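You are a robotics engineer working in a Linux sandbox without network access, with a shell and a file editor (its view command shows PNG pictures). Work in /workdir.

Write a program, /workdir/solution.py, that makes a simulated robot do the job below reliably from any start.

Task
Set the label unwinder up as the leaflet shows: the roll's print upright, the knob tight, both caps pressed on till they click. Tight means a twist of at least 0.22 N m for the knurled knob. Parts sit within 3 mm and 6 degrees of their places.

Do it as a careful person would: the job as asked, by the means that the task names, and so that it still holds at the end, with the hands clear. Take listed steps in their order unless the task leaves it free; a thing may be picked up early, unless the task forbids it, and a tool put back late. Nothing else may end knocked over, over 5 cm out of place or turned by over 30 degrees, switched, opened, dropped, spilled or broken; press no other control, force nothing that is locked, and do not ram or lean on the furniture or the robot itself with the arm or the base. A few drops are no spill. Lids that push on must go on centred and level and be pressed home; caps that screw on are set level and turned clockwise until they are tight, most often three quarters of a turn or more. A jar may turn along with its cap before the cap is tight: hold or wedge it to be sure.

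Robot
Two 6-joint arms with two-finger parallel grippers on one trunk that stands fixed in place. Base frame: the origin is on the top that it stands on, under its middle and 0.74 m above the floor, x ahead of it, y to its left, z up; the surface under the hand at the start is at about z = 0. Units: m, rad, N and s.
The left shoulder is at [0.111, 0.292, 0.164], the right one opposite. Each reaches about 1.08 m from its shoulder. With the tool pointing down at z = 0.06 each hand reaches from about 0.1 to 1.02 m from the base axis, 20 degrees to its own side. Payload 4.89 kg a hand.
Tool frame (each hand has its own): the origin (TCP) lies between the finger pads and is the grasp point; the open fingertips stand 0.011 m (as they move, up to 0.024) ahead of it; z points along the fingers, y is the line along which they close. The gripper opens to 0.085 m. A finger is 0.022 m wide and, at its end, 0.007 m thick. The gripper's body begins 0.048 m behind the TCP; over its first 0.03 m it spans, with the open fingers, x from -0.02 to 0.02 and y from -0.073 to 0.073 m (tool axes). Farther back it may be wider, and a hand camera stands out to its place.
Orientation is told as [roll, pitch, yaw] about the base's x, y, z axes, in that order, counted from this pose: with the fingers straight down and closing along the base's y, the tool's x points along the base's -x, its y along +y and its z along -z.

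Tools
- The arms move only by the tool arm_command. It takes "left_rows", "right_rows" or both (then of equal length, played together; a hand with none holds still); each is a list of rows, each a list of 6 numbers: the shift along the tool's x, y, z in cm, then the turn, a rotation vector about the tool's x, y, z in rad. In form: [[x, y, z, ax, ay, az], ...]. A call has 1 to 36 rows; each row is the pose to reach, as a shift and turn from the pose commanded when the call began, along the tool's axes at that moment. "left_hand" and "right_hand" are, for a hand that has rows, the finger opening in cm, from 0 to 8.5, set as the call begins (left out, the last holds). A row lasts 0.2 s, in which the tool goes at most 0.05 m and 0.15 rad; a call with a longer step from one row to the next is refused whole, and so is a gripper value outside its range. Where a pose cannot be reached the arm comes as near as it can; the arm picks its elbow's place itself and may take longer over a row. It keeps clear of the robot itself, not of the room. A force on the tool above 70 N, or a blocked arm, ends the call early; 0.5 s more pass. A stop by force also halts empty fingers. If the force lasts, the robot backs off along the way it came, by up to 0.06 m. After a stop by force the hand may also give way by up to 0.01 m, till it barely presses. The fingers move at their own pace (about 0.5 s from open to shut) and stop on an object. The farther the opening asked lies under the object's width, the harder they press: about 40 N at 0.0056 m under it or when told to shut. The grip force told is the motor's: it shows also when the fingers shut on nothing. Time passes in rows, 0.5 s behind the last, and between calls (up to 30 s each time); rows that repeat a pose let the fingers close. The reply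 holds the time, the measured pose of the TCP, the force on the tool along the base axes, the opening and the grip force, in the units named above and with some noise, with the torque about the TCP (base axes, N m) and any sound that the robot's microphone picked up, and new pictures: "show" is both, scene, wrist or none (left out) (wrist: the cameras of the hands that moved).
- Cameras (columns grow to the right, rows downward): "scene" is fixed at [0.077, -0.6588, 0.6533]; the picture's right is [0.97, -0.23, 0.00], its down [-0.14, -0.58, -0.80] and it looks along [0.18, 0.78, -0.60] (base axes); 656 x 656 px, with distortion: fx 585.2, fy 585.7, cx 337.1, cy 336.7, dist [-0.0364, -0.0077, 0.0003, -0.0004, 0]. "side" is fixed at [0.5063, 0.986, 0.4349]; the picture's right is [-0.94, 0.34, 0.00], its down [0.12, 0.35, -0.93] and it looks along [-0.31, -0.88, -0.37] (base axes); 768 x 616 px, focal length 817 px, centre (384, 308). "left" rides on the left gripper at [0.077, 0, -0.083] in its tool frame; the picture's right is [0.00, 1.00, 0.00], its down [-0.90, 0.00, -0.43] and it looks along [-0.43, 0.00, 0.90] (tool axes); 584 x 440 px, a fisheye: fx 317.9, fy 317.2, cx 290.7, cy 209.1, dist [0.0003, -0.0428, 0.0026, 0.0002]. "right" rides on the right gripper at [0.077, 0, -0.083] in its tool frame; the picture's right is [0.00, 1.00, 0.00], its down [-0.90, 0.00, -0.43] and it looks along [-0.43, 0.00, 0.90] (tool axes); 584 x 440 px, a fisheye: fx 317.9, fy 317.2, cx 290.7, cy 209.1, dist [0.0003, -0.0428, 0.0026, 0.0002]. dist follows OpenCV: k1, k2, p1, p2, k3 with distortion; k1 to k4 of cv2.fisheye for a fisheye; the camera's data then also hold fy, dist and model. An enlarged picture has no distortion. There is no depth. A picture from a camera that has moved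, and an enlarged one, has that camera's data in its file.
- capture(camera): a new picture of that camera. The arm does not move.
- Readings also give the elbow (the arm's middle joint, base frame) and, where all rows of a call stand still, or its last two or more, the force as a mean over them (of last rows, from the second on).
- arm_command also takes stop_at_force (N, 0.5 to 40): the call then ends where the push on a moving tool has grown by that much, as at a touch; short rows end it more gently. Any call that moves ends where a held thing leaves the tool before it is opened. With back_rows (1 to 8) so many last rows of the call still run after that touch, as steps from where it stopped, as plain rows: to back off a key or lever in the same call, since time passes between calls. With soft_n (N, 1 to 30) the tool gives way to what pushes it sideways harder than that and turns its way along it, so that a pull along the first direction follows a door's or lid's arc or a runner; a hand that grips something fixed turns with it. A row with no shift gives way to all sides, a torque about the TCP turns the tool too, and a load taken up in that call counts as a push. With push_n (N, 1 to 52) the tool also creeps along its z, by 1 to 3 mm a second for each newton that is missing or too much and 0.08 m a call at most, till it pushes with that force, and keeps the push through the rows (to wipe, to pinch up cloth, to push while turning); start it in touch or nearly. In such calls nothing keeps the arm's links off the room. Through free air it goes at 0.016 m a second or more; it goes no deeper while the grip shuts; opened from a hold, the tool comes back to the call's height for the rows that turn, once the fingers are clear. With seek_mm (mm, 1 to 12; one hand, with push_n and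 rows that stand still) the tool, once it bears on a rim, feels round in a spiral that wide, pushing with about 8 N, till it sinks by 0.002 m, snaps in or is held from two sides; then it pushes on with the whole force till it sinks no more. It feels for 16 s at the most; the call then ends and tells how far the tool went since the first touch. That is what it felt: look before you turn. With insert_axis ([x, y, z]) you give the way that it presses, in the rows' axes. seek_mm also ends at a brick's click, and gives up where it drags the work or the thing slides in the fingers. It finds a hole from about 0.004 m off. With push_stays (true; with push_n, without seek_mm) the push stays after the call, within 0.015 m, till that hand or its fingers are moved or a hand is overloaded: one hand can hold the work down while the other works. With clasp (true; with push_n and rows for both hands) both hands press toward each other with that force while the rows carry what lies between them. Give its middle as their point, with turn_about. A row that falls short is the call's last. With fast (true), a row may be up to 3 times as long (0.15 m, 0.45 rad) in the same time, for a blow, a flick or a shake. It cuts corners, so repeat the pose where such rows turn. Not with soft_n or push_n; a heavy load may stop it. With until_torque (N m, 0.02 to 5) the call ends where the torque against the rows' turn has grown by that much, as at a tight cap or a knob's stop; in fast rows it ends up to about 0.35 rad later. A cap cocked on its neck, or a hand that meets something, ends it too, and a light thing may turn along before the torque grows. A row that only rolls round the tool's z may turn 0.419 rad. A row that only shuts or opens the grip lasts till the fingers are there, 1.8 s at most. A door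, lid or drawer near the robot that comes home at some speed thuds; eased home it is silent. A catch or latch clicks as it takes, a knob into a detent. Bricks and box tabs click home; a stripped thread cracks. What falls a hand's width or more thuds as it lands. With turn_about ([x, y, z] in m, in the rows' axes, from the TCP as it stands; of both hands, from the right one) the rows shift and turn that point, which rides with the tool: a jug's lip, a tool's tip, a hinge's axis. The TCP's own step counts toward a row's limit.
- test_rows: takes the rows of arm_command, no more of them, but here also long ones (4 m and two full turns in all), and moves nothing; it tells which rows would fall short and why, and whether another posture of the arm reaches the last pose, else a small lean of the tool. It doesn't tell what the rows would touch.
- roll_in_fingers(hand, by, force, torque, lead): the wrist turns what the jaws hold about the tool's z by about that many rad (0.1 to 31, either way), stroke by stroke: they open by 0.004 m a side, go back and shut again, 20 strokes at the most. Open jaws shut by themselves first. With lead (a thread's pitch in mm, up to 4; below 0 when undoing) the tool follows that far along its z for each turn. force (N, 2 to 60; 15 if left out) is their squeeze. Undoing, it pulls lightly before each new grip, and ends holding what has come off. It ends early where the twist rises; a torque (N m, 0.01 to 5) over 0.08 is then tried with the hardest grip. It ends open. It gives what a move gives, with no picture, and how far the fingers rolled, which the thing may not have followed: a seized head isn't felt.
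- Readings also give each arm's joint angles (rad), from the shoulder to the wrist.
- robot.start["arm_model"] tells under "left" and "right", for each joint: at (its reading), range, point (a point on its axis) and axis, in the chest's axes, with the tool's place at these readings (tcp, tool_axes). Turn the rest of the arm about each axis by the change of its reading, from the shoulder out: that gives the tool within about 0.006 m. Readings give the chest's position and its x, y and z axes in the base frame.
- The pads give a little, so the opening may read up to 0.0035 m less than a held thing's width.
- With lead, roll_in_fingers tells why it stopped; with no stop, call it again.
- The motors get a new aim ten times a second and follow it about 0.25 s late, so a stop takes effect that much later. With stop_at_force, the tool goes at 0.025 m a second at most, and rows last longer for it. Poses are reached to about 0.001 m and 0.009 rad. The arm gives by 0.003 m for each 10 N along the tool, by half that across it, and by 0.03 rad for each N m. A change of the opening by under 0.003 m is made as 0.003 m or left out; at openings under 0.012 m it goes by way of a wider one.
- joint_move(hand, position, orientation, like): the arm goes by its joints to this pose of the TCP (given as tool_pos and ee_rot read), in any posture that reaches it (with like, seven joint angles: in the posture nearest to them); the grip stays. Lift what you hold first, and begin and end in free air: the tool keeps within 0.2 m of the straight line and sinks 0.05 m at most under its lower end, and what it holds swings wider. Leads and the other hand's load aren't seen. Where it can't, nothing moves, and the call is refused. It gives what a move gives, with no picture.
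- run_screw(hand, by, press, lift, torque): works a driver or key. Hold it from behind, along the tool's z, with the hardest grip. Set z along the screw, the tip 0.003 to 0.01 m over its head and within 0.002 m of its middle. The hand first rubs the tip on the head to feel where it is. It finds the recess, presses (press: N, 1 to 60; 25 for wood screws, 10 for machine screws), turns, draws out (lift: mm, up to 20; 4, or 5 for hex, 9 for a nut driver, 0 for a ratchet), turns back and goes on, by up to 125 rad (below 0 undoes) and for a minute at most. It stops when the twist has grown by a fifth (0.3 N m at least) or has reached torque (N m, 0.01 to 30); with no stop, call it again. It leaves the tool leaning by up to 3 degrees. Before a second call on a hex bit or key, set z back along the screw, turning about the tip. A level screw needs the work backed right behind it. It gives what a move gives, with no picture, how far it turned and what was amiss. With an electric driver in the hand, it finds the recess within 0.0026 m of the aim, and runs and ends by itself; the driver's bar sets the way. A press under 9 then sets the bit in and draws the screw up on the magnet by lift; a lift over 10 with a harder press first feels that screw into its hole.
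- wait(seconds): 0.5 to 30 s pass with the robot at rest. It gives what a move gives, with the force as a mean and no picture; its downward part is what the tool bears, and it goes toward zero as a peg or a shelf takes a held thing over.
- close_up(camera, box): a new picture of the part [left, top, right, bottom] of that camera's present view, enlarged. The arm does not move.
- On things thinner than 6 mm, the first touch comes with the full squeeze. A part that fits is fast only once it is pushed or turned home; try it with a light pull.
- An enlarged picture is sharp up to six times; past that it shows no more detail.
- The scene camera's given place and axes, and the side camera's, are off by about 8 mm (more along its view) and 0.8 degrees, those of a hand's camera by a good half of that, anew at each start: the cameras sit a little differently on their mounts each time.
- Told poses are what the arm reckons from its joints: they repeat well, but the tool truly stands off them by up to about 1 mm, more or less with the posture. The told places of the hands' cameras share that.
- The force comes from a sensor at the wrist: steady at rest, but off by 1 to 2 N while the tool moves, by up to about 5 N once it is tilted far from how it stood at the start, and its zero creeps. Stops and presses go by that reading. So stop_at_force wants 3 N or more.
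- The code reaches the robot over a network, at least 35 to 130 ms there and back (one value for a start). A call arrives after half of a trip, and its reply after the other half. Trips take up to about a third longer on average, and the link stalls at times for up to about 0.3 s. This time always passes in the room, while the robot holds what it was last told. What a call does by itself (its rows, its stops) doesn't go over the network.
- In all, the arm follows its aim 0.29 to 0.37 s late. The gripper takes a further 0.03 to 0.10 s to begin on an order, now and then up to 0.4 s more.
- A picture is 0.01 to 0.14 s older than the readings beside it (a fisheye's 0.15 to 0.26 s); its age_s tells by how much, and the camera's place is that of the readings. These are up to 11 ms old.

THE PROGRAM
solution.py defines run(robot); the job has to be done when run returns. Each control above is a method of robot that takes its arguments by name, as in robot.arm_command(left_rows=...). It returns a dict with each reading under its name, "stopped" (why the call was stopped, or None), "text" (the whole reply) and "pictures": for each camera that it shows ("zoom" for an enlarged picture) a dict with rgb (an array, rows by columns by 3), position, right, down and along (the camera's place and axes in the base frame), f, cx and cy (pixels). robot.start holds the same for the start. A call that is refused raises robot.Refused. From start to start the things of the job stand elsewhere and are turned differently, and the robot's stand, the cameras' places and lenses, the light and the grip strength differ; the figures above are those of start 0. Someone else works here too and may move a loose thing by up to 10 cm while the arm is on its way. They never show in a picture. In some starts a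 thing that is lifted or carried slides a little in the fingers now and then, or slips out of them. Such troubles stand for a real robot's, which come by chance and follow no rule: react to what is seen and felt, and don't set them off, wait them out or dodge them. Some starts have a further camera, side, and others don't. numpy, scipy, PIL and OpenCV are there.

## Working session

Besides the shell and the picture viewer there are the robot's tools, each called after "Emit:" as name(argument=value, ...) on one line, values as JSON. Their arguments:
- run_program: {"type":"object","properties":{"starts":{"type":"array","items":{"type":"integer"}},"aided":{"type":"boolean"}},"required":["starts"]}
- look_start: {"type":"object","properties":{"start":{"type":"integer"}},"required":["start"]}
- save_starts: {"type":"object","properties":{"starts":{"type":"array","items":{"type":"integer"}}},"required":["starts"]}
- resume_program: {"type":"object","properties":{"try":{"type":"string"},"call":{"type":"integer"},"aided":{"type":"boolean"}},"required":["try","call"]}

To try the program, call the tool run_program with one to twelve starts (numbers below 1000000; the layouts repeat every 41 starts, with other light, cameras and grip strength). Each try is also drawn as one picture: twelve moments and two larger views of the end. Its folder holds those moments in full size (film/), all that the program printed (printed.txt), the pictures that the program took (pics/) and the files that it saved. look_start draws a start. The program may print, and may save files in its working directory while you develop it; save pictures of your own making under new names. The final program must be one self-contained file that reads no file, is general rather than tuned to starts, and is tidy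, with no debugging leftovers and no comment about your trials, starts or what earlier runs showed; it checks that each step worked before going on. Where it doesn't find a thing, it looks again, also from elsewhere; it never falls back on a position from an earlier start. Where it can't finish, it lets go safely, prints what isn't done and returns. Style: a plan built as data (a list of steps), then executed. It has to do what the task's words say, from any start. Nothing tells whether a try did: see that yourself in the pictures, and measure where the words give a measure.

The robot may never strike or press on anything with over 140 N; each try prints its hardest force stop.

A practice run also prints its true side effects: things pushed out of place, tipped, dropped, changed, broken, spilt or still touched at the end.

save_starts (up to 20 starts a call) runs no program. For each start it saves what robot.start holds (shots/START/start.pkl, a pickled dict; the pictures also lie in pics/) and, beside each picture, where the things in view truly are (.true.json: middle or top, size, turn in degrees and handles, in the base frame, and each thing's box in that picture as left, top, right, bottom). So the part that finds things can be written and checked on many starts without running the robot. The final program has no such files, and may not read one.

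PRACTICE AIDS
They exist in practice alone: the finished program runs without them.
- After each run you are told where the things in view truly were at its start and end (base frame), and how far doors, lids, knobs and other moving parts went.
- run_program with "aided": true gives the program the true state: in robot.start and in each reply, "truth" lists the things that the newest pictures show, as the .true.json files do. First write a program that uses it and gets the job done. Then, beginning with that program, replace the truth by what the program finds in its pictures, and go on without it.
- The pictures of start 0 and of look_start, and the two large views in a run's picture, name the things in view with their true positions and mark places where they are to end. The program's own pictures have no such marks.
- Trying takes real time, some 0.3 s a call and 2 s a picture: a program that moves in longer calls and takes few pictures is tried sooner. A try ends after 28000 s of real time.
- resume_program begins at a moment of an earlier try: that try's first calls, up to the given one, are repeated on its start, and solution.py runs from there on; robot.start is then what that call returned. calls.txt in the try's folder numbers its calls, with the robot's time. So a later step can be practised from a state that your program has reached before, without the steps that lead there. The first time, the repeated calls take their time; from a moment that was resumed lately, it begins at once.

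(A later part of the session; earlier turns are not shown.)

```bash
cd /workdir/dev; cat src/20_kin.py src/30_arm.py
```

```text
# ---------------------------------------------------------------- the arms' shape
# A pose is [x, y, z, yaw, lean]: the closing line stays level, and the fingers
# lean about it, toward the hand camera's side when lean is positive.

UPPER_ARM, FOREARM, WRIST_SIDE, WRIST_LINK, TOOL_LENGTH = 0.425, 0.392, 0.134, 0.1, 0.242
ELBOW_RANGE, ROLL_LIMIT = (0.2, 2.84), 2.95
CAMERA_PLACE = np.array([0.077, 0.0, -0.083])
FULL_OPEN = 0.085


def hand_axes(pose):
    """The base's axes turned by the pose's lean and yaw."""
    pose = np.asarray(pose, float)
    ahead, side = heading(pose[..., 3]), heading(pose[..., 3] + np.pi / 2)
    cos, sin = np.cos(pose[..., 4:5]), np.sin(pose[..., 4:5])
    return np.stack([cos * ahead - sin * UP, side, cos * UP + sin * ahead], -1)


def tool_axes(pose):
    return hand_axes(pose) * [-1, 1, -1]


def shifted(pose, shift):
    return pose + [*shift, 0, 0]


def backed_off(pose, distance):
    """The pose drawn back along its fingers."""
    return shifted(pose, distance * hand_axes(pose)[:, 2])


def fingertip(opening):
    """How far the fingertips stand ahead of the TCP."""
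    return 0.024 - 0.06 * (1 - np.sqrt(1 - ((opening / 2 - 0.0045) / 0.06) ** 2))


def rod(start, end, radius, count):
    """A row of balls [x, y, z, radius] from start to end."""
    share = np.linspace(0, 1, count)[:, None]
    start, end = np.asarray(start, float)[..., None, :], np.asarray(end, float)[..., None, :]
    centres = start + share * (end - start)
    return np.concatenate([centres, np.full(centres.shape[:-1] + (1,), radius)], -1)


def hand_balls(opening):
    """The gripper and its camera as balls in the tool frame."""
    half, tip = opening / 2, fingertip(opening)
    finger = np.array([[0, half + 0.003, tip - 0.011, 0.011], [0, half + 0.009, tip - 0.028, 0.014],
                       [0, half + 0.014, tip - 0.046, 0.018], [0, 0.35 * half + 0.036, -0.066, 0.023]])
    body = [[0, 0, -0.087, 0.039], [0, 0, -0.12, 0.042], [0, 0, -0.155, 0.042],
            [-0.05, 0, -0.102, 0.026], [0.055, 0, -0.11, 0.016], [0.084, 0, -0.098, 0.026]]
    return np.vstack([finger, finger * [1, -1, 1, 1], body])


def hand_solids(opening):
    """The corners of the solids of the gripper that its own camera sees, in the tool frame."""
    half, tip = max(opening / 2, 0.0035), fingertip(opening)
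    pad = list(itertools.product((-0.012, 0.012), (half - 0.0005, half + 0.009), (tip - 0.04, tip + 0.001)))
    link = [*itertools.product((-0.02, 0.02), (half + 0.003, half + 0.024), (tip - 0.036,)),
            *itertools.product((-0.02, 0.02), (0.7 * half + 0.003, 0.35 * half + 0.058), (-0.06,))]
    palm = list(itertools.product((-0.02, 0.02), (-0.04, 0.04), (-0.07, -0.054)))
    return [np.array(solid) * [1, side, 1] for solid in (pad, link, palm) for side in (-1, 1)]


def place_balls(balls, poses):
    """Balls given in the tool frame, in the base frame at each pose."""
    centres = poses[:, None, :3] + np.einsum("nij,kj->nki", tool_axes(poses), balls[:, :3])
    return np.concatenate([centres, np.broadcast_to(balls[:, 3:], centres.shape[:2] + (1,))], -1)


def ball_gap(first, second):
    """The least gap between two sets of balls, for each pose."""
    apart = norm(first[..., :, None, :3] - second[..., None, :, :3])
    return (apart - first[..., :, None, 3] - second[..., None, :, 3]).min((-1, -2))


TRUNK = np.vstack([rod([0, 0, 0.02], [0, 0, 0.06], 0.042, 3),
                   rod([-0.08, -0.012, 0.092], [0.056, -0.012, 0.092], 0.02, 8),
                   rod([-0.08, 0.012, 0.092], [0.056, 0.012, 0.092], 0.02, 8),
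                   rod([0, 0, 0.1], [-0.17, 0, 0.8], 0.028, 20),
                   rod([-0.15, 0, 0.8], [0, 0, 0.8], 0.12, 3)])


def arm_shape(shoulder, poses):
    """Elbow-up posture at each pose: (reached, balls near the shoulder, balls near the wrist)."""
    side = -np.sign(shoulder[1])
    axes = tool_axes(poses)
    along = axes[..., 2]
    wrist = poses[:, :3] - TOOL_LENGTH * along
    to_wrist = wrist - shoulder
    out_squared = norm(to_wrist[:, :2]) ** 2 - WRIST_SIDE ** 2
    out = np.sqrt(np.maximum(out_squared, 1e-6))
    swing = np.arctan2(to_wrist[:, 1], to_wrist[:, 0]) - side * np.arctan2(WRIST_SIDE, out)
    ahead, across = heading(swing), side * heading(swing + np.pi / 2)
    link = unit(side * np.cross(along, across))
    forearm_end = wrist - WRIST_LINK * link - WRIST_SIDE * across
    reach, rise = ((forearm_end - shoulder) * ahead).sum(1), forearm_end[:, 2] - shoulder[2]
    cos_bend = (reach ** 2 + rise ** 2 - UPPER_ARM ** 2 - FOREARM ** 2) / (2 * UPPER_ARM * FOREARM)
    bend = np.arccos(np.clip(cos_bend, -1, 1))
    lift = np.arctan2(reach, rise) - np.arctan2(FOREARM * np.sin(bend), UPPER_ARM + FOREARM * np.cos(bend))
    elbow = shoulder + UPPER_ARM * (np.sin(lift)[:, None] * ahead + np.cos(lift)[:, None] * UP)
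    roll = np.arctan2((axes[..., 1] * link).sum(1), -(axes[..., 0] * link).sum(1))
    roll += 2 * np.pi * np.round((swing - poses[:, 3] - roll) / (2 * np.pi))
    reached = ((out_squared > 0.003) & (bend > ELBOW_RANGE[0]) & (bend < ELBOW_RANGE[1])
               & (np.abs(roll) < ROLL_LIMIT) & (np.abs(swing) < 2.93) & (lift > -1.5))
    column = shoulder + 0 * ahead
    near = np.concatenate([
        rod(column * [1, 1, 0], column * [1, 1, 0.1], 0.078, 2),
        rod(column * [1, 1, 0.4], column + 0.01 * UP, 0.064, 4),
        rod(column + 0.05 * across, column + 0.155 * across, 0.064, 4),
        rod(column + 0.138 * across, elbow + 0.138 * across, 0.055, 11),
        rod(elbow + 0.155 * across, elbow + 0.01 * across, 0.064, 4)], 1)
    far = np.concatenate([
        rod(elbow + 0.007 * across, forearm_end + 0.007 * across, 0.047, 11),
        rod(forearm_end - 0.02 * across, forearm_end + 0.09 * across, 0.046, 4),
        rod(wrist - 0.125 * link, wrist - 0.04 * link, 0.046, 3),
        rod(wrist - 0.025 * along, wrist + 0.06 * along, 0.046, 3)], 1)
    return reached, near, far


# ---------------------------------------------------------------- moving

TRAVEL_FLOOR = 0.08         # hand and load travel this far above the table, over any loose part
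OWN_MARGIN = 0.018          # the robot keeps an arm this far from its own links
BENCH_HALF_WIDTH = 0.52     # the job's parts lie within this of the base plate, in y
NEXT_STATION = 0.34         # this far past the base plate's middle, only the fingers may come low
NO_LOAD = np.zeros((0, 4))


class Room:
    """What the arms have to keep clear of."""

    def __init__(self):
        self.posts = {}         # name -> upright cylinders [x, y, radius, height]
        self.leaflet = None     # the placing of the middle of its foot edge
        self.plate = None       # the base plate's placing

    def add(self, name, place, body):
        """Notes a thing by the cylinders [x, y, radius, top] of its body."""
        self.posts.setdefault(name, []).extend([*placed(place, [x, y, 0])[:2], radius, place[2] + top]
                                               for x, y, radius, top in body)

    def mark(self, name, place, body):
        """Notes a thing anew; with no place it is gone."""
        self.posts[name] = []
        if place is not None:
            self.add(name, place, body)

    def leaflet_gap(self, points):
        if self.leaflet is None:
            return np.minimum(np.maximum(0.42 - points[..., 0], points[..., 2] - LEAFLET_HEIGHT), 0.9)
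        local = (points - self.leaflet[:3]) @ placing_axes(self.leaflet)
        face = local @ [-np.cos(LEAFLET_LEAN), 0, np.sin(LEAFLET_LEAN)]
        front = np.maximum(face, np.maximum(local[..., 2] - LEAFLET_HEIGHT, -local[..., 0]))
        side = np.abs(local[..., 1]) - LEAFLET_WIDTH / 2 - 0.01
        return np.where((front > 0) & (side > 0), np.hypot(front, side), np.maximum(front, side))

    def plate_gap(self, points):
        if self.plate is None:
            return np.ones(points.shape[:-1])
        local = (points - self.plate[:3]) @ placing_axes(self.plate)
        beyond = np.concatenate([np.abs(local[..., :2]) - PLATE_SPAN, local[..., 2:] - PLATE_TOP], -1)
        return norm(np.maximum(beyond, 0)) + np.minimum(beyond.max(-1), 0)

    def gap(self, balls, ignore=()):
        """The least gap between the balls and the room, for each pose."""
        centres = balls[..., :3]
        gap = np.min([self.leaflet_gap(centres), self.plate_gap(centres), 0.74 - centres[..., 0]], 0)
        if self.plate is not None:
            next_door = ((centres - self.plate[:3]) @ heading(self.plate[5]) > NEXT_STATION) & (balls[..., 3] > 0.024)
            gap = np.where(next_door, np.minimum(gap, centres[..., 2] - 0.06), gap)
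        posts = [post for name, rows in self.posts.items() if name not in ignore for post in rows]
        if posts:
            posts = np.array(posts)
            beside = norm(centres[..., None, :2] - posts[:, :2]) - posts[:, 2]
            above = centres[..., None, 2] - posts[:, 3]
            gap = np.minimum(gap, np.where((beside > 0) & (above > 0), np.hypot(beside, above),
                                           np.maximum(beside, above)).min(-1))
        return (gap - balls[..., 3]).min(-1)


def straight(start, end, count=12):
    return np.linspace(start, end, count)


class Rig:
    """The robot, its newest readings and the room round it."""

    def __init__(self, robot):
        self.robot, self.reply, self.room = robot, robot.start, Room()
        self.sounds = []
        self.arms = self.right, self.left = Arm(self, "right"), Arm(self, "left")
        self.left.other, self.right.other = self.right, self.left

    def call(self, tool, **arguments):
        try:
            reply = getattr(self.robot, tool)(**arguments)
        except self.robot.Refused as refusal:
            raise Trouble(f"{tool} was refused: {refusal}") from refusal
        if "left_tool_pos" in reply:
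            self.reply = reply
        self.sounds += str(reply.get("heard", "")).replace(",", " ").split()
        return reply


class Arm:
    """One arm with its gripper and camera."""

    def __init__(self, rig, name):
        start = rig.robot.start
        self.rig, self.name, self.other = rig, name, None
        self.shoulder = np.add(start["arm_model"][name]["point"][0], start["chest position"])
        self.side = -np.sign(self.shoulder[1])
        self.lens = {key: value for key, value in start["pictures"][name].items() if key != "rgb"}
        self.picture_size = np.array(start["pictures"][name]["rgb"].shape[1::-1])
        self.lens_axes = self.axes.T @ View(self.lens).axes
        self.mount, self.plate = np.zeros(6), None      # the base plate as this arm reckons it
        self.hold = None
        self.rest = np.array([*(self.shoulder + 0.27 * heading(-2.15 * self.side))[:2], 0.68, -2.0 * self.side, 0])

    def read(self, key):
        return np.array(self.rig.reply[f"{self.name}_{key}"], float)

    @property
    def axes(self):
        return Rotation.from_euler("xyz", self.read("ee_rot")).as_matrix() * [-1, 1, -1]

    @property
    def pose(self):
        axes, joints = self.axes, self.read("joint angles")
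        yaw = np.arctan2(-axes[0, 1], axes[1, 1])
        by_joints = self.side * (joints[0] - joints[6])
        lean = np.arctan2(-axes[:, 2] @ heading(yaw), -axes[2, 2])
        return np.array([*self.read("tool_pos"), by_joints + wrap(yaw - by_joints), lean])

    @property
    def opening(self):
        return float(self.read("width"))

    @property
    def load(self):
        return self.hold.balls if self.hold else NO_LOAD

    def bearing(self, point):
        return np.arctan2(point[1] - self.shoulder[1], point[0] - self.shoulder[0])

    def easy_yaw(self, point):
        """The yaw at that point which has the wrist in the middle of its range."""
        return self.bearing(point) - 0.35 * self.side

    def pose_at(self, point, yaw, lean=0.0):
        """The pose with that yaw which the wrist can turn to."""
        return np.array([*point, self.easy_yaw(point) + wrap(yaw - self.easy_yaw(point)), lean])

    def balls(self, pose):
        _, near, far = arm_shape(self.shoulder, pose[None])
        return np.vstack([near[0], far[0], place_balls(hand_balls(FULL_OPEN), pose[None])[0]])

    def clearance(self, poses, opening=FULL_OPEN, load=NO_LOAD, ignore=(), floor=None, alone=False):
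        """The least gap to the robot itself and to the room at each pose; -1 where out of reach."""
        poses = np.atleast_2d(poses)
        reached, near, far = arm_shape(self.shoulder, poses)
        hand = place_balls(np.vstack([hand_balls(opening), load]), poses)
        moving = np.concatenate([near[:, 6:], far, hand], 1)
        others = np.vstack([TRUNK, self.other.balls(self.other.rest if alone else self.other.pose)])
        gaps = [ball_gap(moving, others), ball_gap(np.concatenate([far[:, 9:], hand], 1), near) - OWN_MARGIN,
                self.rig.room.gap(moving, ignore),
                np.where(moving[..., 3] > 0.015, moving[..., 2] - moving[..., 3], 1).min(1)]     # all but fingertips
        if floor is not None:
            gaps.append((hand[..., 2] - hand[..., 3]).min(1) - floor + 0.02)
        return np.where(reached, np.min(gaps, 0), -1.0)

    def arc(self, start, end):
        """Poses from start to end, swinging round the arm's own column."""
        ends = np.array([start, end])
        offset = ends[:, :2] - self.shoulder[:2]
        ends[:, 0], ends[:, 1] = np.arctan2(offset[:, 1], offset[:, 0]), norm(offset)
        poses = straight(*ends, 4 + int(40 * norm(end[:3] - start[:3]) + 8 * norm(end[3:] - start[3:])))
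        poses[:, :2] = self.shoulder[:2] + poses[:, 1:2] * heading(poses[:, 0])[:, :2]
        return poses

    def routes(self, goal, floor):
        """Clear paths to the goal, the plain ones first."""
        start, opening = self.pose, self.opening

        def gaps(poses):
            return self.clearance(poses, opening, self.load, floor=floor)

        wanted = min(0.012, gaps([start, goal]).min() - 0.002)
        rng = np.random.default_rng(0)
        for trial in range(250):
            spread = min(trial / 40, 1.5) * np.array([0.12, 0.12, 0.12, 0.6, 0.1])
            shares = [[], [0.5], [0.0, 1.0], [0.3, 0.7]][1 + trial % 3 if trial else 0]
            stops = [start + share * (goal - start) + rng.normal(size=5) * spread for share in shares]
            for stop in stops:
                stop[2] = max(stop[2], start[2], goal[2])
            stops = [start, *stops, goal]
            if gaps(stops).min() >= wanted:
                path = np.vstack([self.arc(a, b) for a, b in zip(stops, stops[1:])])
                if gaps(path).min() >= wanted:
                    yield path

    def rows(self, poses):
        here, axes = self.read("tool_pos"), self.axes
        turns = Rotation.from_matrix(axes.T @ tool_axes(poses)).as_rotvec()
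        for before, turn in zip(turns, turns[1:]):
            if norm(turn - before) > np.pi:         # past half a turn
                turn -= 2 * np.pi * unit(turn)
        return np.hstack([(poses[:, :3] - here) @ axes * 100, turns]).tolist()

    def reaches(self, path, onward=()):
        """Asks the robot whether it can follow the path and go on to further poses."""
        picks = np.linspace(0, len(path) - 1, min(len(path), 33)).round().astype(int)
        reply = self.rig.call("test_rows", **{f"{self.name}_rows": self.rows(np.array([*path[picks], *onward]))})
        return "fall short" not in reply["text"]

    def command(self, poses, opening=None, **options):
        if opening is not None:
            options[f"{self.name}_hand"] = 100 * float(np.clip(opening, 0, FULL_OPEN))
        return self.rig.call("arm_command", **{f"{self.name}_rows": self.rows(np.array(poses))}, **options)

    def follow(self, path, step=0.035):
        """Moves along the path through free air, gently at both ends."""
        moves = np.diff(path, axis=0)
        effort = np.r_[0, np.cumsum(np.maximum(norm(moves[:, :3]) / step, norm(moves[:, 3:]) / 0.12) + 1e-9)]
        count = int(effort[-1]) + 3
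        speed = np.minimum(1, np.minimum(np.arange(count) + 0.7, count - 0.3 - np.arange(count)) / 2)
        marks = np.cumsum(speed) / speed.sum() * effort[-1]
        poses = np.array([np.interp(marks, effort, column) for column in path.T]).T
        for part in np.array_split(poses, 1 + len(poses) // 25):
            stopped = self.command([*part, part[-1]])["stopped"]
            if stopped:
                raise Trouble(f"the {self.name} arm was stopped on its way: {stopped}")
        if norm(self.pose[:3] - path[-1, :3]) > 0.015:
            raise Trouble(f"the {self.name} arm fell short of its pose")

    def probe(self, goal, force):
        """Moves slowly and straight to the goal; tells whether it met that force on the way."""
        count = min(int(norm(goal[:3] - self.pose[:3]) / 0.005) + 1, 35)
        return bool(self.command([*straight(self.pose, goal, count + 1)[1:], goal], stop_at_force=force)["stopped"])

    def move(self, *stops):
        self.follow(np.array([self.pose, *stops]), step=0.025)

    def travel(self, goal, floor, onward=()):
        if self.clearance(goal, self.opening, self.load)[0] > -0.005:
            for path in itertools.islice(self.routes(goal, floor), 5):
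                if self.reaches(path, onward):
                    self.follow(path)
                    return
        raise NoWay(f"the {self.name} arm finds no clear way")

    def go(self, goal, floor=TRAVEL_FLOOR, onward=()):
        """Travels to the goal by a clear route, if the poses onward from it are in reach too."""
        self.other.retire()
        self.travel(goal, floor, onward)

    def visit(self, point, yaw):
        """Goes to a free pose with that yaw, at the point or near it; tells whether there was one."""
        outward = heading(self.bearing(point))
        poses = np.array([self.pose_at(point + shift * outward, yaw)
                          for shift in (0, 0.03, -0.03, 0.06, -0.06, -0.09, -0.12)])
        for pose in poses[self.clearance(poses, alone=True) > 0.012][:2]:
            with contextlib.suppress(NoWay):
                self.go(pose)
                return True
        return False

    @property
    def resting(self):
        return norm(self.pose[:3] - self.rest[:3]) < 0.03

    def retire(self):
        """Folds the arm up beside its column, where it is in nobody's way."""
        if self.resting:
            return
        bearing = -self.side * max(-self.side * self.bearing(self.pose), -0.3)
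        self.travel(self.pose_at([*(self.shoulder + 0.32 * heading(bearing))[:2], 0.5], bearing), TRAVEL_FLOOR)
        self.travel(self.rest, 0.4)

    def grip(self, opening):
        self.command([self.pose] * 2, opening)

    def viewpoint(self, pose):
        """The camera as it would stand at that pose."""
        axes = tool_axes(pose)
        right, down, along = (axes @ self.lens_axes).T
        return View({**self.lens, "position": pose[:3] + axes @ CAMERA_PLACE, "right": right, "down": down,
                     "along": along}, self.mount)

    def view_of(self, picture):
        view = View(picture, self.mount)
        for corners in hand_solids(self.opening):
            view.blot(self.read("tool_pos") + corners @ self.axes.T)
        return view

    def snap(self):
        return self.view_of(self.rig.call("capture", camera=self.name)["pictures"][self.name])

    def look(self, shape, place, margin):
        """An enlarged picture of the part of the view that holds the shape, with that margin (m)."""
        camera = self.viewpoint(self.pose)
        eye = (camera.position - place[:3]) @ placing_axes(place)
        pixels = camera.project(placed(place, shape.edges(eye)[:, :3]))
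        margin *= self.lens["f"] / norm(place[:3] - camera.position)
        low = np.clip(pixels.min(0) - margin, 0, self.picture_size - 30)
        high = np.clip(pixels.max(0) + margin, low + 30, self.picture_size)
        reply = self.rig.call("close_up", camera=self.name, box=[int(v) for v in (*low, *high)])
        return self.view_of(reply["pictures"]["zoom"])
```

```bash
cd /workdir/dev; cat src/40_scene.py
```

```text
# ---------------------------------------------------------------- knowing where things are

SURVEY_HEIGHT = 0.39
SURVEY = {"right": [(0.33, -0.2, 0, 0), (0.4, -0.18, 0, 0.42), (0.4, 0.05, 0, 0.42), (0.33, 0.05, 0, 0),
                    (0.33, 0.28, 0, 0), (0.25, 0.22, 1.3, 0.1)],
          "left": [(0.33, 0.2, 0, 0), (0.36, 0.47, 0, 0), (0.42, 0.45, 0, 0.42), (0.4, 0.7, 0, 0.42),
                   (0.33, 0.72, 0, 0)]}       # x, y, yaw and lean of poses that between them show the table
SURVEY_SHIFTS = [(0, 0, 0), (0.03, 0.1, 0.02), (-0.03, -0.1, 0.02)]     # for a first look and for further ones


@dataclass(eq=False)
class Part:
    name: str
    kind: Kind
    place: np.ndarray = None    # where it is loose on the bench; None while it is held, fitted or lost
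    last_at: np.ndarray = None  # the point of the table where it was last known to be
    loose: bool = True
    disturbed: bool = False     # it may no longer stand as it was laid out


class Scene:
    """The base plate and the parts, as last seen."""

    def __init__(self, rig, parts):
        self.rig, self.room, self.parts = rig, rig.room, parts

    @property
    def plate(self):
        return self.room.plate

    @property
    def arms(self):
        """The arms whose cameras are calibrated, the one at work first."""
        return sorted((arm for arm in self.rig.arms if arm.plate is not None), key=lambda arm: arm.resting)

    def overview(self, shift):
        """Pictures of the whole table, each with the arm that took it."""
        pictures = []
        for arm in sorted(self.rig.arms, key=lambda arm: arm.resting):
            for x, y, yaw, lean in SURVEY[arm.name]:
                with contextlib.suppress(NoWay):
                    arm.go(shifted(np.array([x, y, SURVEY_HEIGHT, yaw, lean]), shift), floor=SURVEY_HEIGHT - 0.1)
                    pictures.append((arm, arm.snap()))
        return pictures

    def survey(self):
        """Finds the leaflet, the base plate and the parts, and calibrates both cameras."""
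        pictures = []
        for shift in SURVEY_SHIFTS:
            pictures += self.overview(shift)
            views = [view for _, view in pictures]
            self.room.leaflet, plate = find_leaflet(views), find_plate(views)
            if self.room.leaflet is not None and plate is not None:
                break
        print("SURVEY", len(views), self.room.leaflet, plate)  #DBG
        self.mark_plate(plate)
        for arm in self.rig.arms[::-1]:
            self.calibrate(arm)
        if not self.arms:
            raise Trouble("no camera shows the base plate clearly")
        self.update([view.remount(arm.mount) for arm, view in pictures])

    def mark_plate(self, plate):
        if plate is None:
            raise Trouble("the base plate is not to be seen")
        self.room.plate = plate
        self.room.mark(SPINDLE, plate, [(*SPINDLE, 0.007, SPINDLE_TOP), (*SPINDLE, 0.014, COLLAR_TOP)])
        self.room.mark(SLOT, plate, [(SLOT[0], y, 0.012, SLOT_TOP) for y in np.linspace(-0.028, 0.028, 5)])
        for pin in (WHITE_PIN, BLUE_PIN):
            self.room.mark(pin, plate, [(*pin, 0.005, PIN_TOP), (*pin, 0.008, COLLAR_TOP)])

    def calibrate(self, arm):
        """Looks at the base plate from several sides, to fit it and the camera's mount together."""
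        views = []
        for along, height, turn in ((-0.09, 0.17, -2.1), (0.09, 0.16, -0.7), (-0.07, 0.22, 0.7), (0.09, 0.17, 2.1)):
            point = placed(self.plate, [along, 0, height])
            if arm.visit(point, arm.easy_yaw(point) + turn):
                views.append(arm.look(PLATE, self.plate, 0.005))
        plate, mount = self.plate, arm.mount
        for shape, reaches in ((Shape(boxes=PLATE.boxes[:1]), [0.03, 0.02, 0.012, 0.008, 0.005, 0.003]),
                               (PLATE, [0.003, 0.002, 0.001, 0.0007, 0.0005])):
            plate, mount, met = fit(shape, views, plate, [0.02, 0.02, 0, 0, 0, 0.03], reaches,
                                    mount, [0.006, 0.006, 0.008, 0.01, 0.01, 0.01])
        print("CAL", arm.name, len(views), plate[[0,1,5]], mount, round(met,2))  #DBG
        if len(views) > 1 and met > 0.35:
            arm.mount, arm.plate = mount, plate
            self.mark_plate(plate)

    def put(self, part, place):
        kind, part.place = part.kind, place
        if place is not None:
            part.last_at = kind.middle(place)[:2]
        if place is not None and abs(place[4]) > 0.5:
            middle = kind.middle(place)
            self.room.mark(part.name, placing(*middle[:2]), [(0, 0, max(kind.radius, kind.height / 2), 2 * middle[2])])
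        else:
            self.room.mark(part.name, place, kind.body)
            if place is not None and kind.foot:
                self.room.mark("stand", place, STAND)

    def off_bench(self, point):
        """Whether that point of the table is beyond the job's bench, or under the leaflet or the robot."""
        columns = [(arm.shoulder[:2], 0.085) for arm in self.rig.arms] + [((0, 0), 0.045)]
        return (abs(point[1] - self.plate[1]) > BENCH_HALF_WIDTH or self.room.leaflet_gap(np.r_[point, 0.02]) < 0
                or any(norm(point - middle) < radius for middle, radius in columns))

    def taken(self, point, kind):
        """Whether such a part cannot stand at that point of the table."""
        larger = [part for part in self.parts
                  if part.place is not None and part.kind.radius > kind.radius and part.kind.round]
        return (self.off_bench(point) or self.room.plate_gap(np.r_[point, 0]) < 0
                or any(norm(point - part.place[:2]) < part.kind.radius + 0.005 for part in larger))

    def update(self, views):
        """Moves the standing parts to where the views show them; gives the parts that were seen."""
        seen, standing = [], [part for part in self.parts if part.loose and not part.disturbed]
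        for kind in sorted({part.kind: None for part in standing}, key=lambda kind: (not kind.round, -kind.radius)):
            parts = [part for part in standing if part.kind is kind]
            entries = likeliest([entry for view in views for entry in sightings(view, kind.standing, kind.foot)], 0.5)
            places = [placing(x, y, kind.foot, yaw) for _, x, y, yaw in entries if not self.taken(np.r_[x, y], kind)]
            pairs = [(0.1 if part.place is None else norm(place[:2] - part.place[:2]), index, part)
                     for index, place in enumerate(places) for part in parts]
            used = set()
            for way, index, part in sorted(pairs, key=lambda pair: pair[0] + 0.03 * pair[1]):
                if way < 0.15 and index not in used and part not in seen:
                    used.add(index)
                    seen.append(part)
                    self.put(part, places[index])
        return seen

    def traces(self, views, kind):
        """Points where the views show something like such a part, standing or lying, apart from what is known."""
        entries = []
        for view in views:
            for name, posts in self.room.posts.items():
                for x, y, radius, top in posts if name != "stand" else []:
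                    view.blot(np.vstack([ring(radius, z, 12, (x, y))[:, :3] for z in (0, top)]))
            entries += sightings(view, kind.standing, kind.foot) + (sightings(view, kind.lying) if kind.lying else [])
        print("   traces", np.round(likeliest(entries, 0.2)[:5], 3).tolist())  #DBG
        return [np.r_[x, y] for _, x, y, _ in likeliest(entries, 0.2) if not self.off_bench(np.r_[x, y])]

    def look_down(self, point, height, turns=(0, 1, -1, 2, -2)):
        """Brings a camera about that high over the point, with one of these turns of the wrist; gives its arm, or None."""
        for arm, turn in itertools.product(self.arms, turns):
            yaw = arm.easy_yaw(point) + turn
            if arm.visit(np.r_[point, height] + CAMERA_PLACE[0] * heading(yaw) + CAMERA_PLACE[2] * UP, yaw):
                return arm
        return None

    def study(self, part, point):
        """Looks closely from several sides at what lies at the point; tells whether it is the part, and notes how."""
        arm = self.look_down(point, 0.24)
        near = [trace for trace in self.traces([arm.snap()], part.kind) if norm(trace - point) < 0.04] if arm else []
        if not near:
            return False
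        point = np.r_[near[0], PLATE_TOP if self.room.plate_gap(np.r_[near[0], 0]) < 0 else 0]
        views = [arm.look(part.kind.shape, placing(*point), 0.035)]
        for yaw in arm.easy_yaw(point) + np.array([0, 2.1, -2.1, 1.05, -1.05]):
            if len(views) < 4 and arm.visit(point - 0.05 * heading(yaw) + 0.14 * UP, yaw):
                views.append(arm.look(part.kind.shape, placing(*point), 0.035))
        fits = [(*fit_fallen(kind, views, point), kind) for kind in (part.kind, part.kind.fallen) if kind]
        place, met, kind = max(fits, key=lambda entry: entry[1])
        print("   STUDY", part.name, len(views), kind.middle(place), place[3:], round(met, 2))  #DBG
        if met > 0.45:
            part.kind = kind
            self.put(part, kind.settled(place, point[2]))
        return met > 0.45

    def outlooks(self, point):
        """Sets of pictures, taken as they are asked for: of the table round the point, then of the whole table."""
        arms = (self.look_down(point, 0.36, turns) for turns in ((0, 0.5, -0.5), (2.1, 1.5), (-2.1, -1.5)))
        yield [arm.snap() for arm in arms if arm]
        for shift in SURVEY_SHIFTS[:2]:
            yield [view for _, view in self.overview(shift)]

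    def locate(self, part):
        """Finds a part that has fallen or gone: round the point where it was last, or else anywhere on the bench."""
        part.disturbed = True
        for views in self.outlooks(self.plate[:2] if part.last_at is None else part.last_at):
            self.update(views)
            if any(self.study(part, trace) for trace in self.traces(views, part.kind)[:3]):
                return
        raise Trouble(f"the {part.name} is not to be seen")
```

```bash
cd /workdir/dev; cat src/50_hand.py
```

```text
# ---------------------------------------------------------------- handling parts

HOVER = 0.085               # how high the hand stands over a part while it looks at it
SLACK = 0.02                # how much wider than a part the fingers open
SQUEEZE = 0.008             # how much narrower than a part they are told to shut
MOST_LEAN = (-0.7, 0.87)    # from the one to the other, a held part turns by a right angle
LEANS = (0.0, 0.15, -0.15, 0.3, -0.3, 0.5, -0.5, *MOST_LEAN)
SLIDES = [[x, 0, z] for z in (0, -0.003, 0.003, -0.006, -0.009, -0.012, -0.016) for x in (0, -0.003, 0.003)]


@dataclass
class Hold:
    """How a part sits in the fingers: its foot in the hand's axes, and its tilt against the hand's lean."""
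    part: Part
    foot: np.ndarray
    tilt: float
    origin: np.ndarray          # the placing that it was taken from
    sight: "Hold" = None        # the same as the hand's camera makes it out
    met: float = 0.0            # the share of its edges that the camera made out at first

    @classmethod
    def of(cls, part, place, pose):
        return cls(part, (place[:3] - pose[:3]) @ hand_axes(pose) * [1, 0, 1], wrap(place[4] - pose[4]), place)

    def place_at(self, pose):
        return np.array([*(pose[:3] + hand_axes(pose) @ self.foot), 0, wrap(pose[4] + self.tilt), pose[3]])

    def pose_for(self, arm, place):
        """The pose that brings the part to that placing."""
        pose = arm.pose_at(place[:3], place[5], wrap(place[4] - self.tilt))
        return shifted(pose, -hand_axes(pose) @ self.foot)

    def rests(self):
        """The tilts at which the hand can leave the part on the table, with the tilts that it then settles to."""
        for rest in sorted({way * tilt for tilt in self.part.kind.rests for way in (1, -1)}, key=abs):
            tilt = np.clip(wrap(rest - self.tilt), *MOST_LEAN) + self.tilt
            if abs(wrap(tilt - rest)) < 0.25:
                yield tilt, rest

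    def sighted(self, view, pose, shifts, play):
        """How the view shows the part to sit, within play (m) of one of these shifts, and the share of edges met."""
        starts = [shifted(pose, hand_axes(pose) @ shift) for shift in shifts]
        place, met = best_fit(self.part.kind.shape, view, [self.place_at(start) for start in starts],
                              [play, 0.002, play, 0.03, 12 * play, 0.03])
        return Hold.of(self.part, place, pose), met

    @property
    def balls(self):
        return np.array([[*placed(self.place_at(np.zeros(5)), ball[:3]) * [-1, 1, -1], ball[3]]
                         for ball in self.part.kind.balls])


@dataclass
class Step:
    """A step of the leaflet: a part goes onto its seat, from its foot at the mouth's height down to home."""
    part: Part
    seat: tuple
    mouth: float
    home: float
    fasten: object
    lean: float                 # how far the hand may lean for it

    def place(self, arm):
        length, thickness = self.part.kind.span
        return placing(*placed(arm.plate, [*self.seat, self.home]), arm.plate[5] + np.pi / 2 * (length > thickness))


def finger_depth(slope):
    """How far the corners of a fingertip at that slope lie under the middle of its grip."""
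    return 0.008 * np.cos(slope) + 0.011 * abs(np.sin(slope))


def grip_pose(arm, kind, place, lean):
    """The pose that takes the part at that placing, with the fingers clear of its foot and of the table."""
    askew = wrap(place[4] - lean)
    rise = kind.tips + finger_depth(askew)
    point = placed(place, (rise if abs(askew) < 0.55 else min(rise, 0.7 * kind.height)) * UP)
    thickness = 2 * (kind.middle(place)[2] - kind.lowest(place))
    point[2] = max(point[2], kind.lowest(place) + min(0.002, thickness - 0.0037) + finger_depth(lean))
    return backed_off(arm.pose_at(point, place[5], lean), fingertip(kind.width) - 0.008)


def hovering(pose, share=1.0):
    """The pose drawn back along its fingers till it is clear of the parts."""
    return backed_off(pose, share * HOVER / np.cos(pose[4]))


def roominess(arm, poses, kind, ignore=()):
    """How much room each gripping pose has round its way in, less a little for a turned wrist."""
    ways = np.array([hovering(pose, share) for pose in poses for share in (0, 0.5, 1)])
    gaps = arm.clearance(ways, kind.width + SLACK, ignore=ignore, alone=True).reshape(-1, 3).min(1)
    return np.minimum(gaps, 0.03) - 0.001 * np.abs(ways[::3, 3] - arm.easy_yaw(poses[0]))


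def holds(arm):
    return arm.read("grasp_force") > 8 and arm.opening > 0.0015


def draw_back(arm, opening):
    """Opens the fingers and brings them up over the parts."""
    arm.grip(opening)
    back = backed_off(arm.pose, 0.04)
    arm.move(back, shifted(back, max(0.01, 0.15 - back[2]) * UP))


def measure(view, kind, place, reach):
    """Where the view shows the part on its support; None if it isn't within about reach (m) of that placing."""
    if kind is PEEL_PLATE:
        shifts = np.outer(np.linspace(-2, 2, 7), [reach, 0, 0])
    else:
        shifts = [[0, 0, 0], *reach * heading(np.arange(4) * np.pi / 2)]
    turn = 0 if kind.round and abs(np.sin(place[4])) < 0.5 else 20 * reach
    starts = [place + [*turn_z(place[5]) @ shift, 0, 0, 0] for shift in shifts]
    place, met = best_fit(kind.shape, view, starts, [reach, reach, 0, 0, 0, turn], reach)
    print("   measure", place[[0,1,5]], round(met,2))  #DBG
    return place if met > 0.35 and not (kind is ROLL and print_reversed([view], place)) else None


class Fitter:
    """Fetches parts and brings them to their seats."""

    def __init__(self, scene):
        self.scene, self.rig = scene, scene.rig
        self.tried = []         # the gripping poses tried since a part last came into the fingers

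    def staleness(self, poses):
        """How often each gripping pose, or one like it, has been tried already."""
        apart = np.array(poses)[:, None] - np.reshape(self.tried, (-1, 5))
        return np.sum((norm(apart[..., :3]) < 0.012) & (np.abs(apart[..., 3]) < 0.6) & (np.abs(apart[..., 4]) < 0.1), 1)

    def seat_pose(self, arm, hold, step):
        """The roomiest pose that holds the part at home on its seat: its room and itself."""
        poses = [hold.pose_for(arm, place) for place in hold.part.kind.retold(step.place(arm))]
        rooms = roominess(arm, poses, hold.part.kind, [step.seat])
        return rooms.max(), poses[rooms.argmax()]

    def stages(self, arm, hold, step):
        """How often the part, so held, has to be put down before a hand brings it to its seat."""
        if abs(hold.tilt) < step.lean and self.seat_pose(arm, hold, step)[0] > 0.003:
            return 0
        return min((1 + round(abs(rest) / (np.pi / 2)) for _, rest in hold.rests()), default=np.inf)

    def grasps(self, step, place, leans=LEANS, room=0.003, under=None):
        """Ways to take the part from that placing, the best first: (stages, arm, placing with the hand's yaw, pose)."""
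        part, options = step.part, []
        told = part.kind.retold(place)
        for arm, lean, way in itertools.product(self.scene.arms, leans, (True, False)):
            places = [place for place in told if (wrap(place[4] - lean) > 0) == way]
            if not places:
                continue
            poses = [grip_pose(arm, part.kind, place, lean) for place in places]
            rooms = roominess(arm, poses, part.kind, [part.name, under])
            costs = 0.1 * np.abs(np.array(places)[:, 3]) + 0.12 * self.staleness(poses) - rooms
            best = np.argmin(costs + (rooms < -0.003))
            if rooms[best] >= -0.003:
                stages = self.stages(arm, Hold.of(part, places[best], poses[best]), step) + (rooms[best] < room)
                cost = costs[best] + 0.2 * stages + 0.08 * abs(lean) + 0.012 * arm.resting
                options.append((cost, stages, arm, places[best], poses[best]))
        return [grasp for cost, *grasp in sorted(options, key=lambda option: option[0]) if cost < np.inf]

    def hover(self, step, place, under=None):
        """Brings an open hand over the part; gives the arm, the placing with the hand's yaw and the gripping pose."""
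        for stages, arm, place, pose in self.grasps(step, place, under=under):
            arm.grip(step.part.kind.width + SLACK)
            with contextlib.suppress(NoWay):
                arm.go(hovering(pose), onward=[pose])
                self.tried.append(pose)
                print(step.part.name, arm.name, pose, place[3:], "stages", stages)  #DBG
                return arm, place, pose
        raise Trouble(f"no hand gets at the {step.part.name}")

    def close_in(self, arm, kind, place, lean):
        """Puts the hovering fingers round a part; gives its placing as seen from there, or None."""
        place = measure(arm.look(kind.shape, place, 0.008), kind, place, 0.004)
        if place is None:
            return None
        pose = grip_pose(arm, kind, place, lean)
        arm.move(hovering(pose))
        if not arm.probe(pose, 5) and norm(arm.pose[:3] - pose[:3]) < 0.003:
            place = measure(arm.look(kind.shape, place, 0.006), kind, place, 0.002)
            if place is not None:
                return place
        arm.move(hovering(pose))
        return None

    def straddle(self, step):
        """Puts open fingers round the part, wherever it is by now; gives the arm and the part's placing."""
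        part = step.part
        for _ in range(5):
            if part.place is None:
                self.scene.locate(part)
            expected = part.place
            arm, place, pose = self.hover(step, expected)
            if part.disturbed or part in self.scene.update([arm.snap()]):
                if norm(part.place[:2] - expected[:2]) > 0.012:
                    continue
                place = self.close_in(arm, part.kind, part.kind.retold_like(part.place, place), pose[4])
                if place is not None:
                    return arm, place
            self.scene.put(part, None)
        raise Trouble(f"the fingers do not get round the {part.name}")

    def pick(self, step):
        """Takes the part and lifts it; gives the arm that holds it."""
        arm, place = self.straddle(step)
        part, kind = step.part, step.part.kind
        arm.grip(kind.width - SQUEEZE)
        print("   closed", arm.opening, arm.read("grasp_force"))  #DBG
        place = Hold.of(part, place, arm.pose).place_at(arm.pose)
        view = arm.look(kind.shape, place, 0.012)
        place = measure(view, kind, place, 0.002)
        if place is None or not holds(arm) or arm.opening > kind.width + 0.004:
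            raise Trouble(f"the {part.name} did not come into the fingers")
        hold = arm.hold = Hold.of(part, place, arm.pose)
        hold.sight, hold.met = hold.sighted(view, arm.pose, [[0, 0, 0]], 0.002)
        part.loose = False
        self.scene.put(part, None)
        self.tried.clear()
        arm.move(shifted(arm.pose, 0.012 * UP), hovering(arm.pose))
        return arm

    def check_hold(self, arm):
        """Makes sure that the part is in the fingers, and notes how it sits there by now."""
        hold, kind = arm.hold, arm.hold.part.kind
        if not holds(arm):
            raise Trouble(f"the {hold.part.name} is no longer in the fingers")
        view = arm.look(kind.shape, hold.place_at(arm.pose), 0.012)
        _, met_as_before = hold.sight.sighted(view, arm.pose, [[0, 0, 0]], 0)
        sight, met = hold.sight.sighted(view, arm.pose, SLIDES, 0.003)
        moved = apparent_shift(kind.shape, view, hold.sight.place_at(arm.pose), sight.place_at(arm.pose))
        print("   hold", ((sight.foot - hold.sight.foot) * 1000).round(1), round((sight.tilt - hold.sight.tilt) * 57, 1), round(moved * 1000, 1), np.round([hold.met, met_as_before, met], 2), "SLID" if moved > 0.001 and met > max(0.6 * hold.met, met_as_before + 0.1) else "")  #DBG
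        if moved > 0.001 and met > max(0.6 * hold.met, met_as_before + 0.1):
            hold.foot = hold.foot + sight.foot - hold.sight.foot
            hold.tilt, hold.sight = wrap(hold.tilt + sight.tilt - hold.sight.tilt), sight

    def free_spots(self, kind, near):
        """Points of bare table with room for such a part, the nearest first."""
        spots = np.array([[x, self.scene.plate[1] + y, 0] for x in np.arange(0.12, 0.5, 0.03)
                          for y in np.arange(-0.3, 0.301, 0.03)])
        balls = np.insert(spots + 0.005 * UP, 3, max(kind.radius, kind.height / 2), axis=1)[:, None]
        spots = spots[self.rig.room.gap(balls) > 0.025]
        return spots[np.argsort(norm(spots - near))]

    def resting_places(self, arm, step, stages):
        """Placings in which the hand can leave its part, so that it then takes fewer stages than these."""
        hold, kind = arm.hold, step.part.kind
        for (tilt, rest), spot in itertools.product(hold.rests(), self.free_spots(kind, arm.pose[:3])):
            places = [kind.resting(spot, tilt, yaw) for yaw in YAWS]
            rooms = roominess(arm, [hold.pose_for(arm, place) for place in places], kind)
            for index in np.argsort(-rooms)[:12 if abs(np.sin(rest)) > 0.5 else 1:3]:
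                if rooms[index] > 0.008:
                    onward = self.grasps(step, kind.resting(spot, rest, YAWS[index]), (0.0, *MOST_LEAN), 0.012)
                    if onward and onward[0][0] < stages:
                        yield places[index]
        if not kind.rests:
            yield hold.origin

    def set_down(self, arm, step, stages):
        """Leaves the held part on the table, at a place from which it takes fewer stages to its seat."""
        hold, part = arm.hold, step.part
        for place in itertools.islice(self.resting_places(arm, step, stages), 12):
            try:
                arm.go(hovering(hold.pose_for(arm, place)), onward=[hold.pose_for(arm, place)])
            except NoWay:
                continue
            self.scene.update([arm.snap()])
            if part.kind.rests and self.rig.room.gap(np.array([[[*place[:2], 0.005, part.kind.radius]]]))[0] < 0.015:
                continue
            self.check_hold(arm)
            pose = hold.pose_for(arm, place)
            pose[2] = max(pose[2], (fingertip(part.kind.width) - 0.008) * np.cos(pose[4]) + finger_depth(pose[4]))
            if not arm.probe(shifted(pose, 0.02 * UP), 5):
                arm.probe(shifted(pose, -0.005 * UP), 5)
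            print("   set down", place, (arm.pose - pose)[2])  #DBG
            if arm.pose[2] - pose[2] > 0.006:
                self.rig.room.add("unknown", place, [(0, 0, 0.02, 0.05)])
                raise Trouble(f"something is in the way under the {part.name}")
            self.let_go(arm)
            part.loose = True
            self.scene.put(part, None if part.disturbed else place)
            return
        raise Trouble(f"there is no room to put the {part.name} down")

    def fetch(self, step):
        """Gets the part into a hand that can bring it to its seat; gives that arm."""
        for _ in range(6):
            arm = next((arm for arm in self.scene.arms if arm.hold), None) or self.pick(step)
            stages = self.stages(arm, arm.hold, step)
            if stages == 0:
                return arm
            self.set_down(arm, step, stages)
        raise Trouble(f"no hand brings the {step.part.name} to its seat")

    def present(self, arm, step):
        """Carries the held part to just over its seat's mouth."""
        hold = arm.hold
        _, home = self.seat_pose(arm, hold, step)
        arm.go(shifted(home, (max(step.mouth + 0.02, TRAVEL_FLOOR + 0.005) - step.home) * UP), onward=[home])
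        self.check_hold(arm)
        if abs(hold.tilt) > step.lean + 0.05:
            raise Trouble(f"the {step.part.name} has turned in the fingers")
        arm.move(hold.pose_for(arm, placing(*placed(arm.plate, [*step.seat, step.mouth + 0.008]), home[3])))

    def let_go(self, arm):
        """Opens the fingers and draws them clear."""
        part = arm.hold.part
        part.last_at = part.kind.middle(arm.hold.place_at(arm.pose))[:2]
        arm.hold = None
        draw_back(arm, part.kind.width + 0.014)

    def seen_at_seat(self, arm, step):
        """The part's placing on its seat as that arm's camera shows it, or None."""
        kind, home = step.part.kind, step.place(arm)
        starts = [home + [0, 0, rise, 0, 0, 0] for rise in np.arange(0, 0.01, 0.003)]
        shape = replace(kind.shape, sunk=SLOT_TOP - step.home) if step.seat == SLOT else kind.shape
        view = arm.look(shape, starts[1], 0.012)
        fits = [best_fit(shape, view, [start], [0.001, 0.001, 0.003, 0.02, 0.02, 0], 0.002) for start in starts]
        place, met = max(fits, key=lambda entry: entry[1] - 25 * abs(entry[0][2] - step.home))
        print("   at seat", ((place - home) * 1000).round(1), round(met, 2))  #DBG
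        return place if met > 0.3 and norm(place[:2] - home[:2]) < 0.003 else None

    def confirm(self, arm, step):
        """Checks by sight that the part sits at home, and notes it there."""
        place = self.seen_at_seat(arm, step)
        if place is None or abs(place[2] - step.home) > 0.003:
            raise Trouble(f"the {step.part.name} does not show at its seat")
        self.rig.room.add(step.seat, step.place(arm), step.part.kind.body)

    def withdraw(self):
        """Brings the hands up and clear; gives the arm that still holds a part, if one does."""
        for arm in self.scene.arms:
            if arm.hold and holds(arm):
                lowest = arm.hold.part.kind.lowest(arm.hold.place_at(arm.pose))
                arm.move(shifted(arm.pose, max(SPINDLE_TOP + 0.02 - lowest, 0) * UP))
                return arm
            with contextlib.suppress(Trouble):
                if arm.hold:
                    self.let_go(arm)
                elif arm.pose[2] < 0.14:
                    draw_back(arm, arm.opening + 0.014)
        return None

    def recover(self, step):
        """Makes a fresh start possible after a mishap; gives an arm over the part's seat if the part is there."""
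        part, arm = step.part, self.withdraw()
        part.disturbed = True
        if arm:
            if part.kind.rests:
                self.set_down(arm, step, max(self.stages(arm, arm.hold, step), 1))
            return None
        home = step.place(self.scene.arms[0])
        if not part.loose and norm(part.last_at - home[:2]) < 0.06:
            arm, _, _ = self.hover(step, home, step.seat)
            if self.seen_at_seat(arm, step) is not None:
                return arm
        part.loose = True
        self.scene.put(part, None)
        return None
```

```bash
cd /workdir/dev; cat src/60_steps.py src/90_run.py
```

```text
# ---------------------------------------------------------------- fastening
# Each begins with the part held just over its seat, or with an open hand over the part on its seat.

THREAD_PITCH = 1.25         # mm
KNOB_TORQUE = 0.33          # N m, well over the 0.22 that counts as tight


def short_of(arm, height):
    """How far the held part's foot is above that height."""
    return arm.hold.place_at(arm.pose)[2] - height


def clicked(arm):
    sounds = [sound for sound in arm.rig.sounds if sound in ("snap", "pop")]
    return sounds[-1:] == ["snap"]


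def lower(fitter, arm, height, slack, force):
    """Lowers the held part till it bears within slack of that height, feeling for the way in if need be."""
    for _ in range(3):
        touched = arm.probe(shifted(arm.pose, -(short_of(arm, height) + 0.004) * UP), force)
        touched = touched or arm.read("contact_force")[2] > 0.7 * force
        print("   lower", touched, round(short_of(arm, height) * 1000, 1), arm.rig.reply.get("heard"))  #DBG
        if clicked(arm):
            return
        if not holds(arm) or not touched or short_of(arm, height) > slack:
            fitter.check_hold(arm)
        if short_of(arm, height) < -0.0035:
            break
        if touched and short_of(arm, height) < slack:
            return
        if touched:
            slack = max(slack, 0.004)
            arm.command([arm.pose] * 3, push_n=force + 2, seek_mm=4, insert_axis=(-UP @ arm.axes).tolist())
            print("   SEEK", round(short_of(arm, height) * 1000, 1), arm.rig.reply["stopped"])  #DBG
    raise Trouble(f"the {arm.hold.part.name} does not go on")


def slide_on(fitter, arm, step):
    if arm.hold:
        lower(fitter, arm, step.home, 0.0018, 8)
        fitter.let_go(arm)


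def press_on(fitter, arm, step):
    """Presses a cap on till it clicks: in the fingers, and if that is not enough, from above."""
    if arm.hold:
        lower(fitter, arm, step.home, 0.005, 14)
        fitter.let_go(arm)
    if clicked(arm):
        return
    top = step.place(arm)[:3] + step.part.kind.height * UP
    pose = backed_off(np.r_[top, arm.pose[3:]], fingertip(0))
    arm.grip(0)
    arm.move(shifted(pose, 0.02 * UP))
    arm.probe(shifted(pose, -0.015 * UP), 32)
    print("   TOP PRESS", (arm.pose - pose)[2], arm.read("contact_force"), arm.rig.sounds)  #DBG
    arm.move(shifted(pose, 0.05 * UP))
    arm.grip(step.part.kind.width + SLACK)
    if not clicked(arm):
        raise Trouble(f"the {step.part.name} does not click")


def screw_on(fitter, arm, step):
    """Sets the knob on its thread and turns it till it is tight."""
    kind = step.part.kind
    if arm.hold:
        lower(fitter, arm, step.mouth - 0.003, 0.0018, 5)
    else:
        place = fitter.seen_at_seat(arm, step)
        if place is None:
            raise Trouble(f"the {step.part.name} does not show at its seat")
        place = placing(*step.place(arm)[:2], place[2], arm.pose[3])
        if arm.probe(grip_pose(arm, kind, place, 0), 5):
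            raise Trouble(f"the fingers do not get round the {step.part.name}")
        arm.hold = Hold.of(step.part, place, arm.pose)
    for _ in range(3):
        reply = arm.rig.call("roll_in_fingers", hand=arm.name, by=28, force=20, torque=KNOB_TORQUE, lead=THREAD_PITCH)
        print("   roll", reply["fingers rolled"], reply["stopped"], round(short_of(arm, step.home) * 1000, 1))  #DBG
        if reply["stopped"] or short_of(arm, step.home) < -0.003:
            break
    arm.grip(kind.width - SQUEEZE)
    before = arm.pose
    twisted = arm.command([before - [0, 0, 0, 0.02 * row, 0] for row in range(1, 11)], until_torque=0.9 * KNOB_TORQUE)
    print("   twist", twisted["stopped"], (arm.pose - before)[3], arm.read("wrist_torque"))  #DBG
    tight = "torque" in (twisted["stopped"] or "")
    if tight and short_of(arm, step.home) > 0.004:
        arm.rig.call("roll_in_fingers", hand=arm.name, by=-28, force=20, lead=-THREAD_PITCH)
        raise Trouble(f"the {step.part.name} sat askew on its thread")
    fitter.let_go(arm)
    if not tight:
        raise Trouble(f"the {step.part.name} does not come tight")


# ---------------------------------------------------------------- the job

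PLAN = [
    # part, its kind, its seat, its foot's height at the seat's mouth and at home, how it goes on, most lean
    ("hub flange", HUB, SPINDLE, SPINDLE_TOP, COLLAR_TOP, slide_on, 0.35),
    ("label roll", ROLL, SPINDLE, SPINDLE_TOP, 0.019, slide_on, 0.35),
    ("cover flange", COVER, SPINDLE, SPINDLE_TOP, 0.066, slide_on, 0.35),
    ("knob", KNOB, SPINDLE, SPINDLE_TOP, 0.084, screw_on, 0.04),
    ("white roller", WHITE_ROLLER, WHITE_PIN, PIN_TOP, COLLAR_TOP, slide_on, 0.35),
    ("blue roller", BLUE_ROLLER, BLUE_PIN, PIN_TOP, COLLAR_TOP, slide_on, 0.35),
    ("white roller's cap", CAP, WHITE_PIN, PIN_TOP, 0.0665, press_on, 0.2),
    ("blue roller's cap", CAP, BLUE_PIN, PIN_TOP, 0.0665, press_on, 0.2),
    ("peel plate", PEEL_PLATE, SLOT, SLOT_TOP, PLATE_TOP, slide_on, 0.95),
]
ATTEMPTS = 6


def carry_out(fitter, step):
    """Does one step, and goes about it afresh after a mishap."""
    fitter.rig.sounds.clear()
    for attempt in range(ATTEMPTS):
        try:
            arm = fitter.recover(step) if attempt else None
            if arm is None:
                arm = fitter.fetch(step)
                fitter.present(arm, step)
            step.fasten(fitter, arm, step)
            fitter.confirm(arm, step)
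            return
        except Trouble as trouble:
            print(f"TROUBLE {trouble}")
            if "not to be seen" in str(trouble): break  #DBG
    with contextlib.suppress(Trouble):
        arm = fitter.withdraw()
        if arm:
            fitter.set_down(arm, step, np.inf)
    raise Trouble(f"the {step.part.name} could not be fitted")


def run(robot):
    rig = Rig(robot)
    steps = [Step(Part(name, kind), *rest) for name, kind, *rest in PLAN]
    scene = Scene(rig, [step.part for step in steps])
    fitter = Fitter(scene)
    try:
        scene.survey()
        while steps:
            carry_out(fitter, steps[0])
            steps.pop(0)
        print("The label unwinder is set up.")
    except Trouble as trouble:
        print(f"Stopped: {trouble}. Not done: {', '.join(step.part.name for step in steps)}.")
    for arm in rig.arms:
        with contextlib.suppress(Trouble):
            arm.retire()
```

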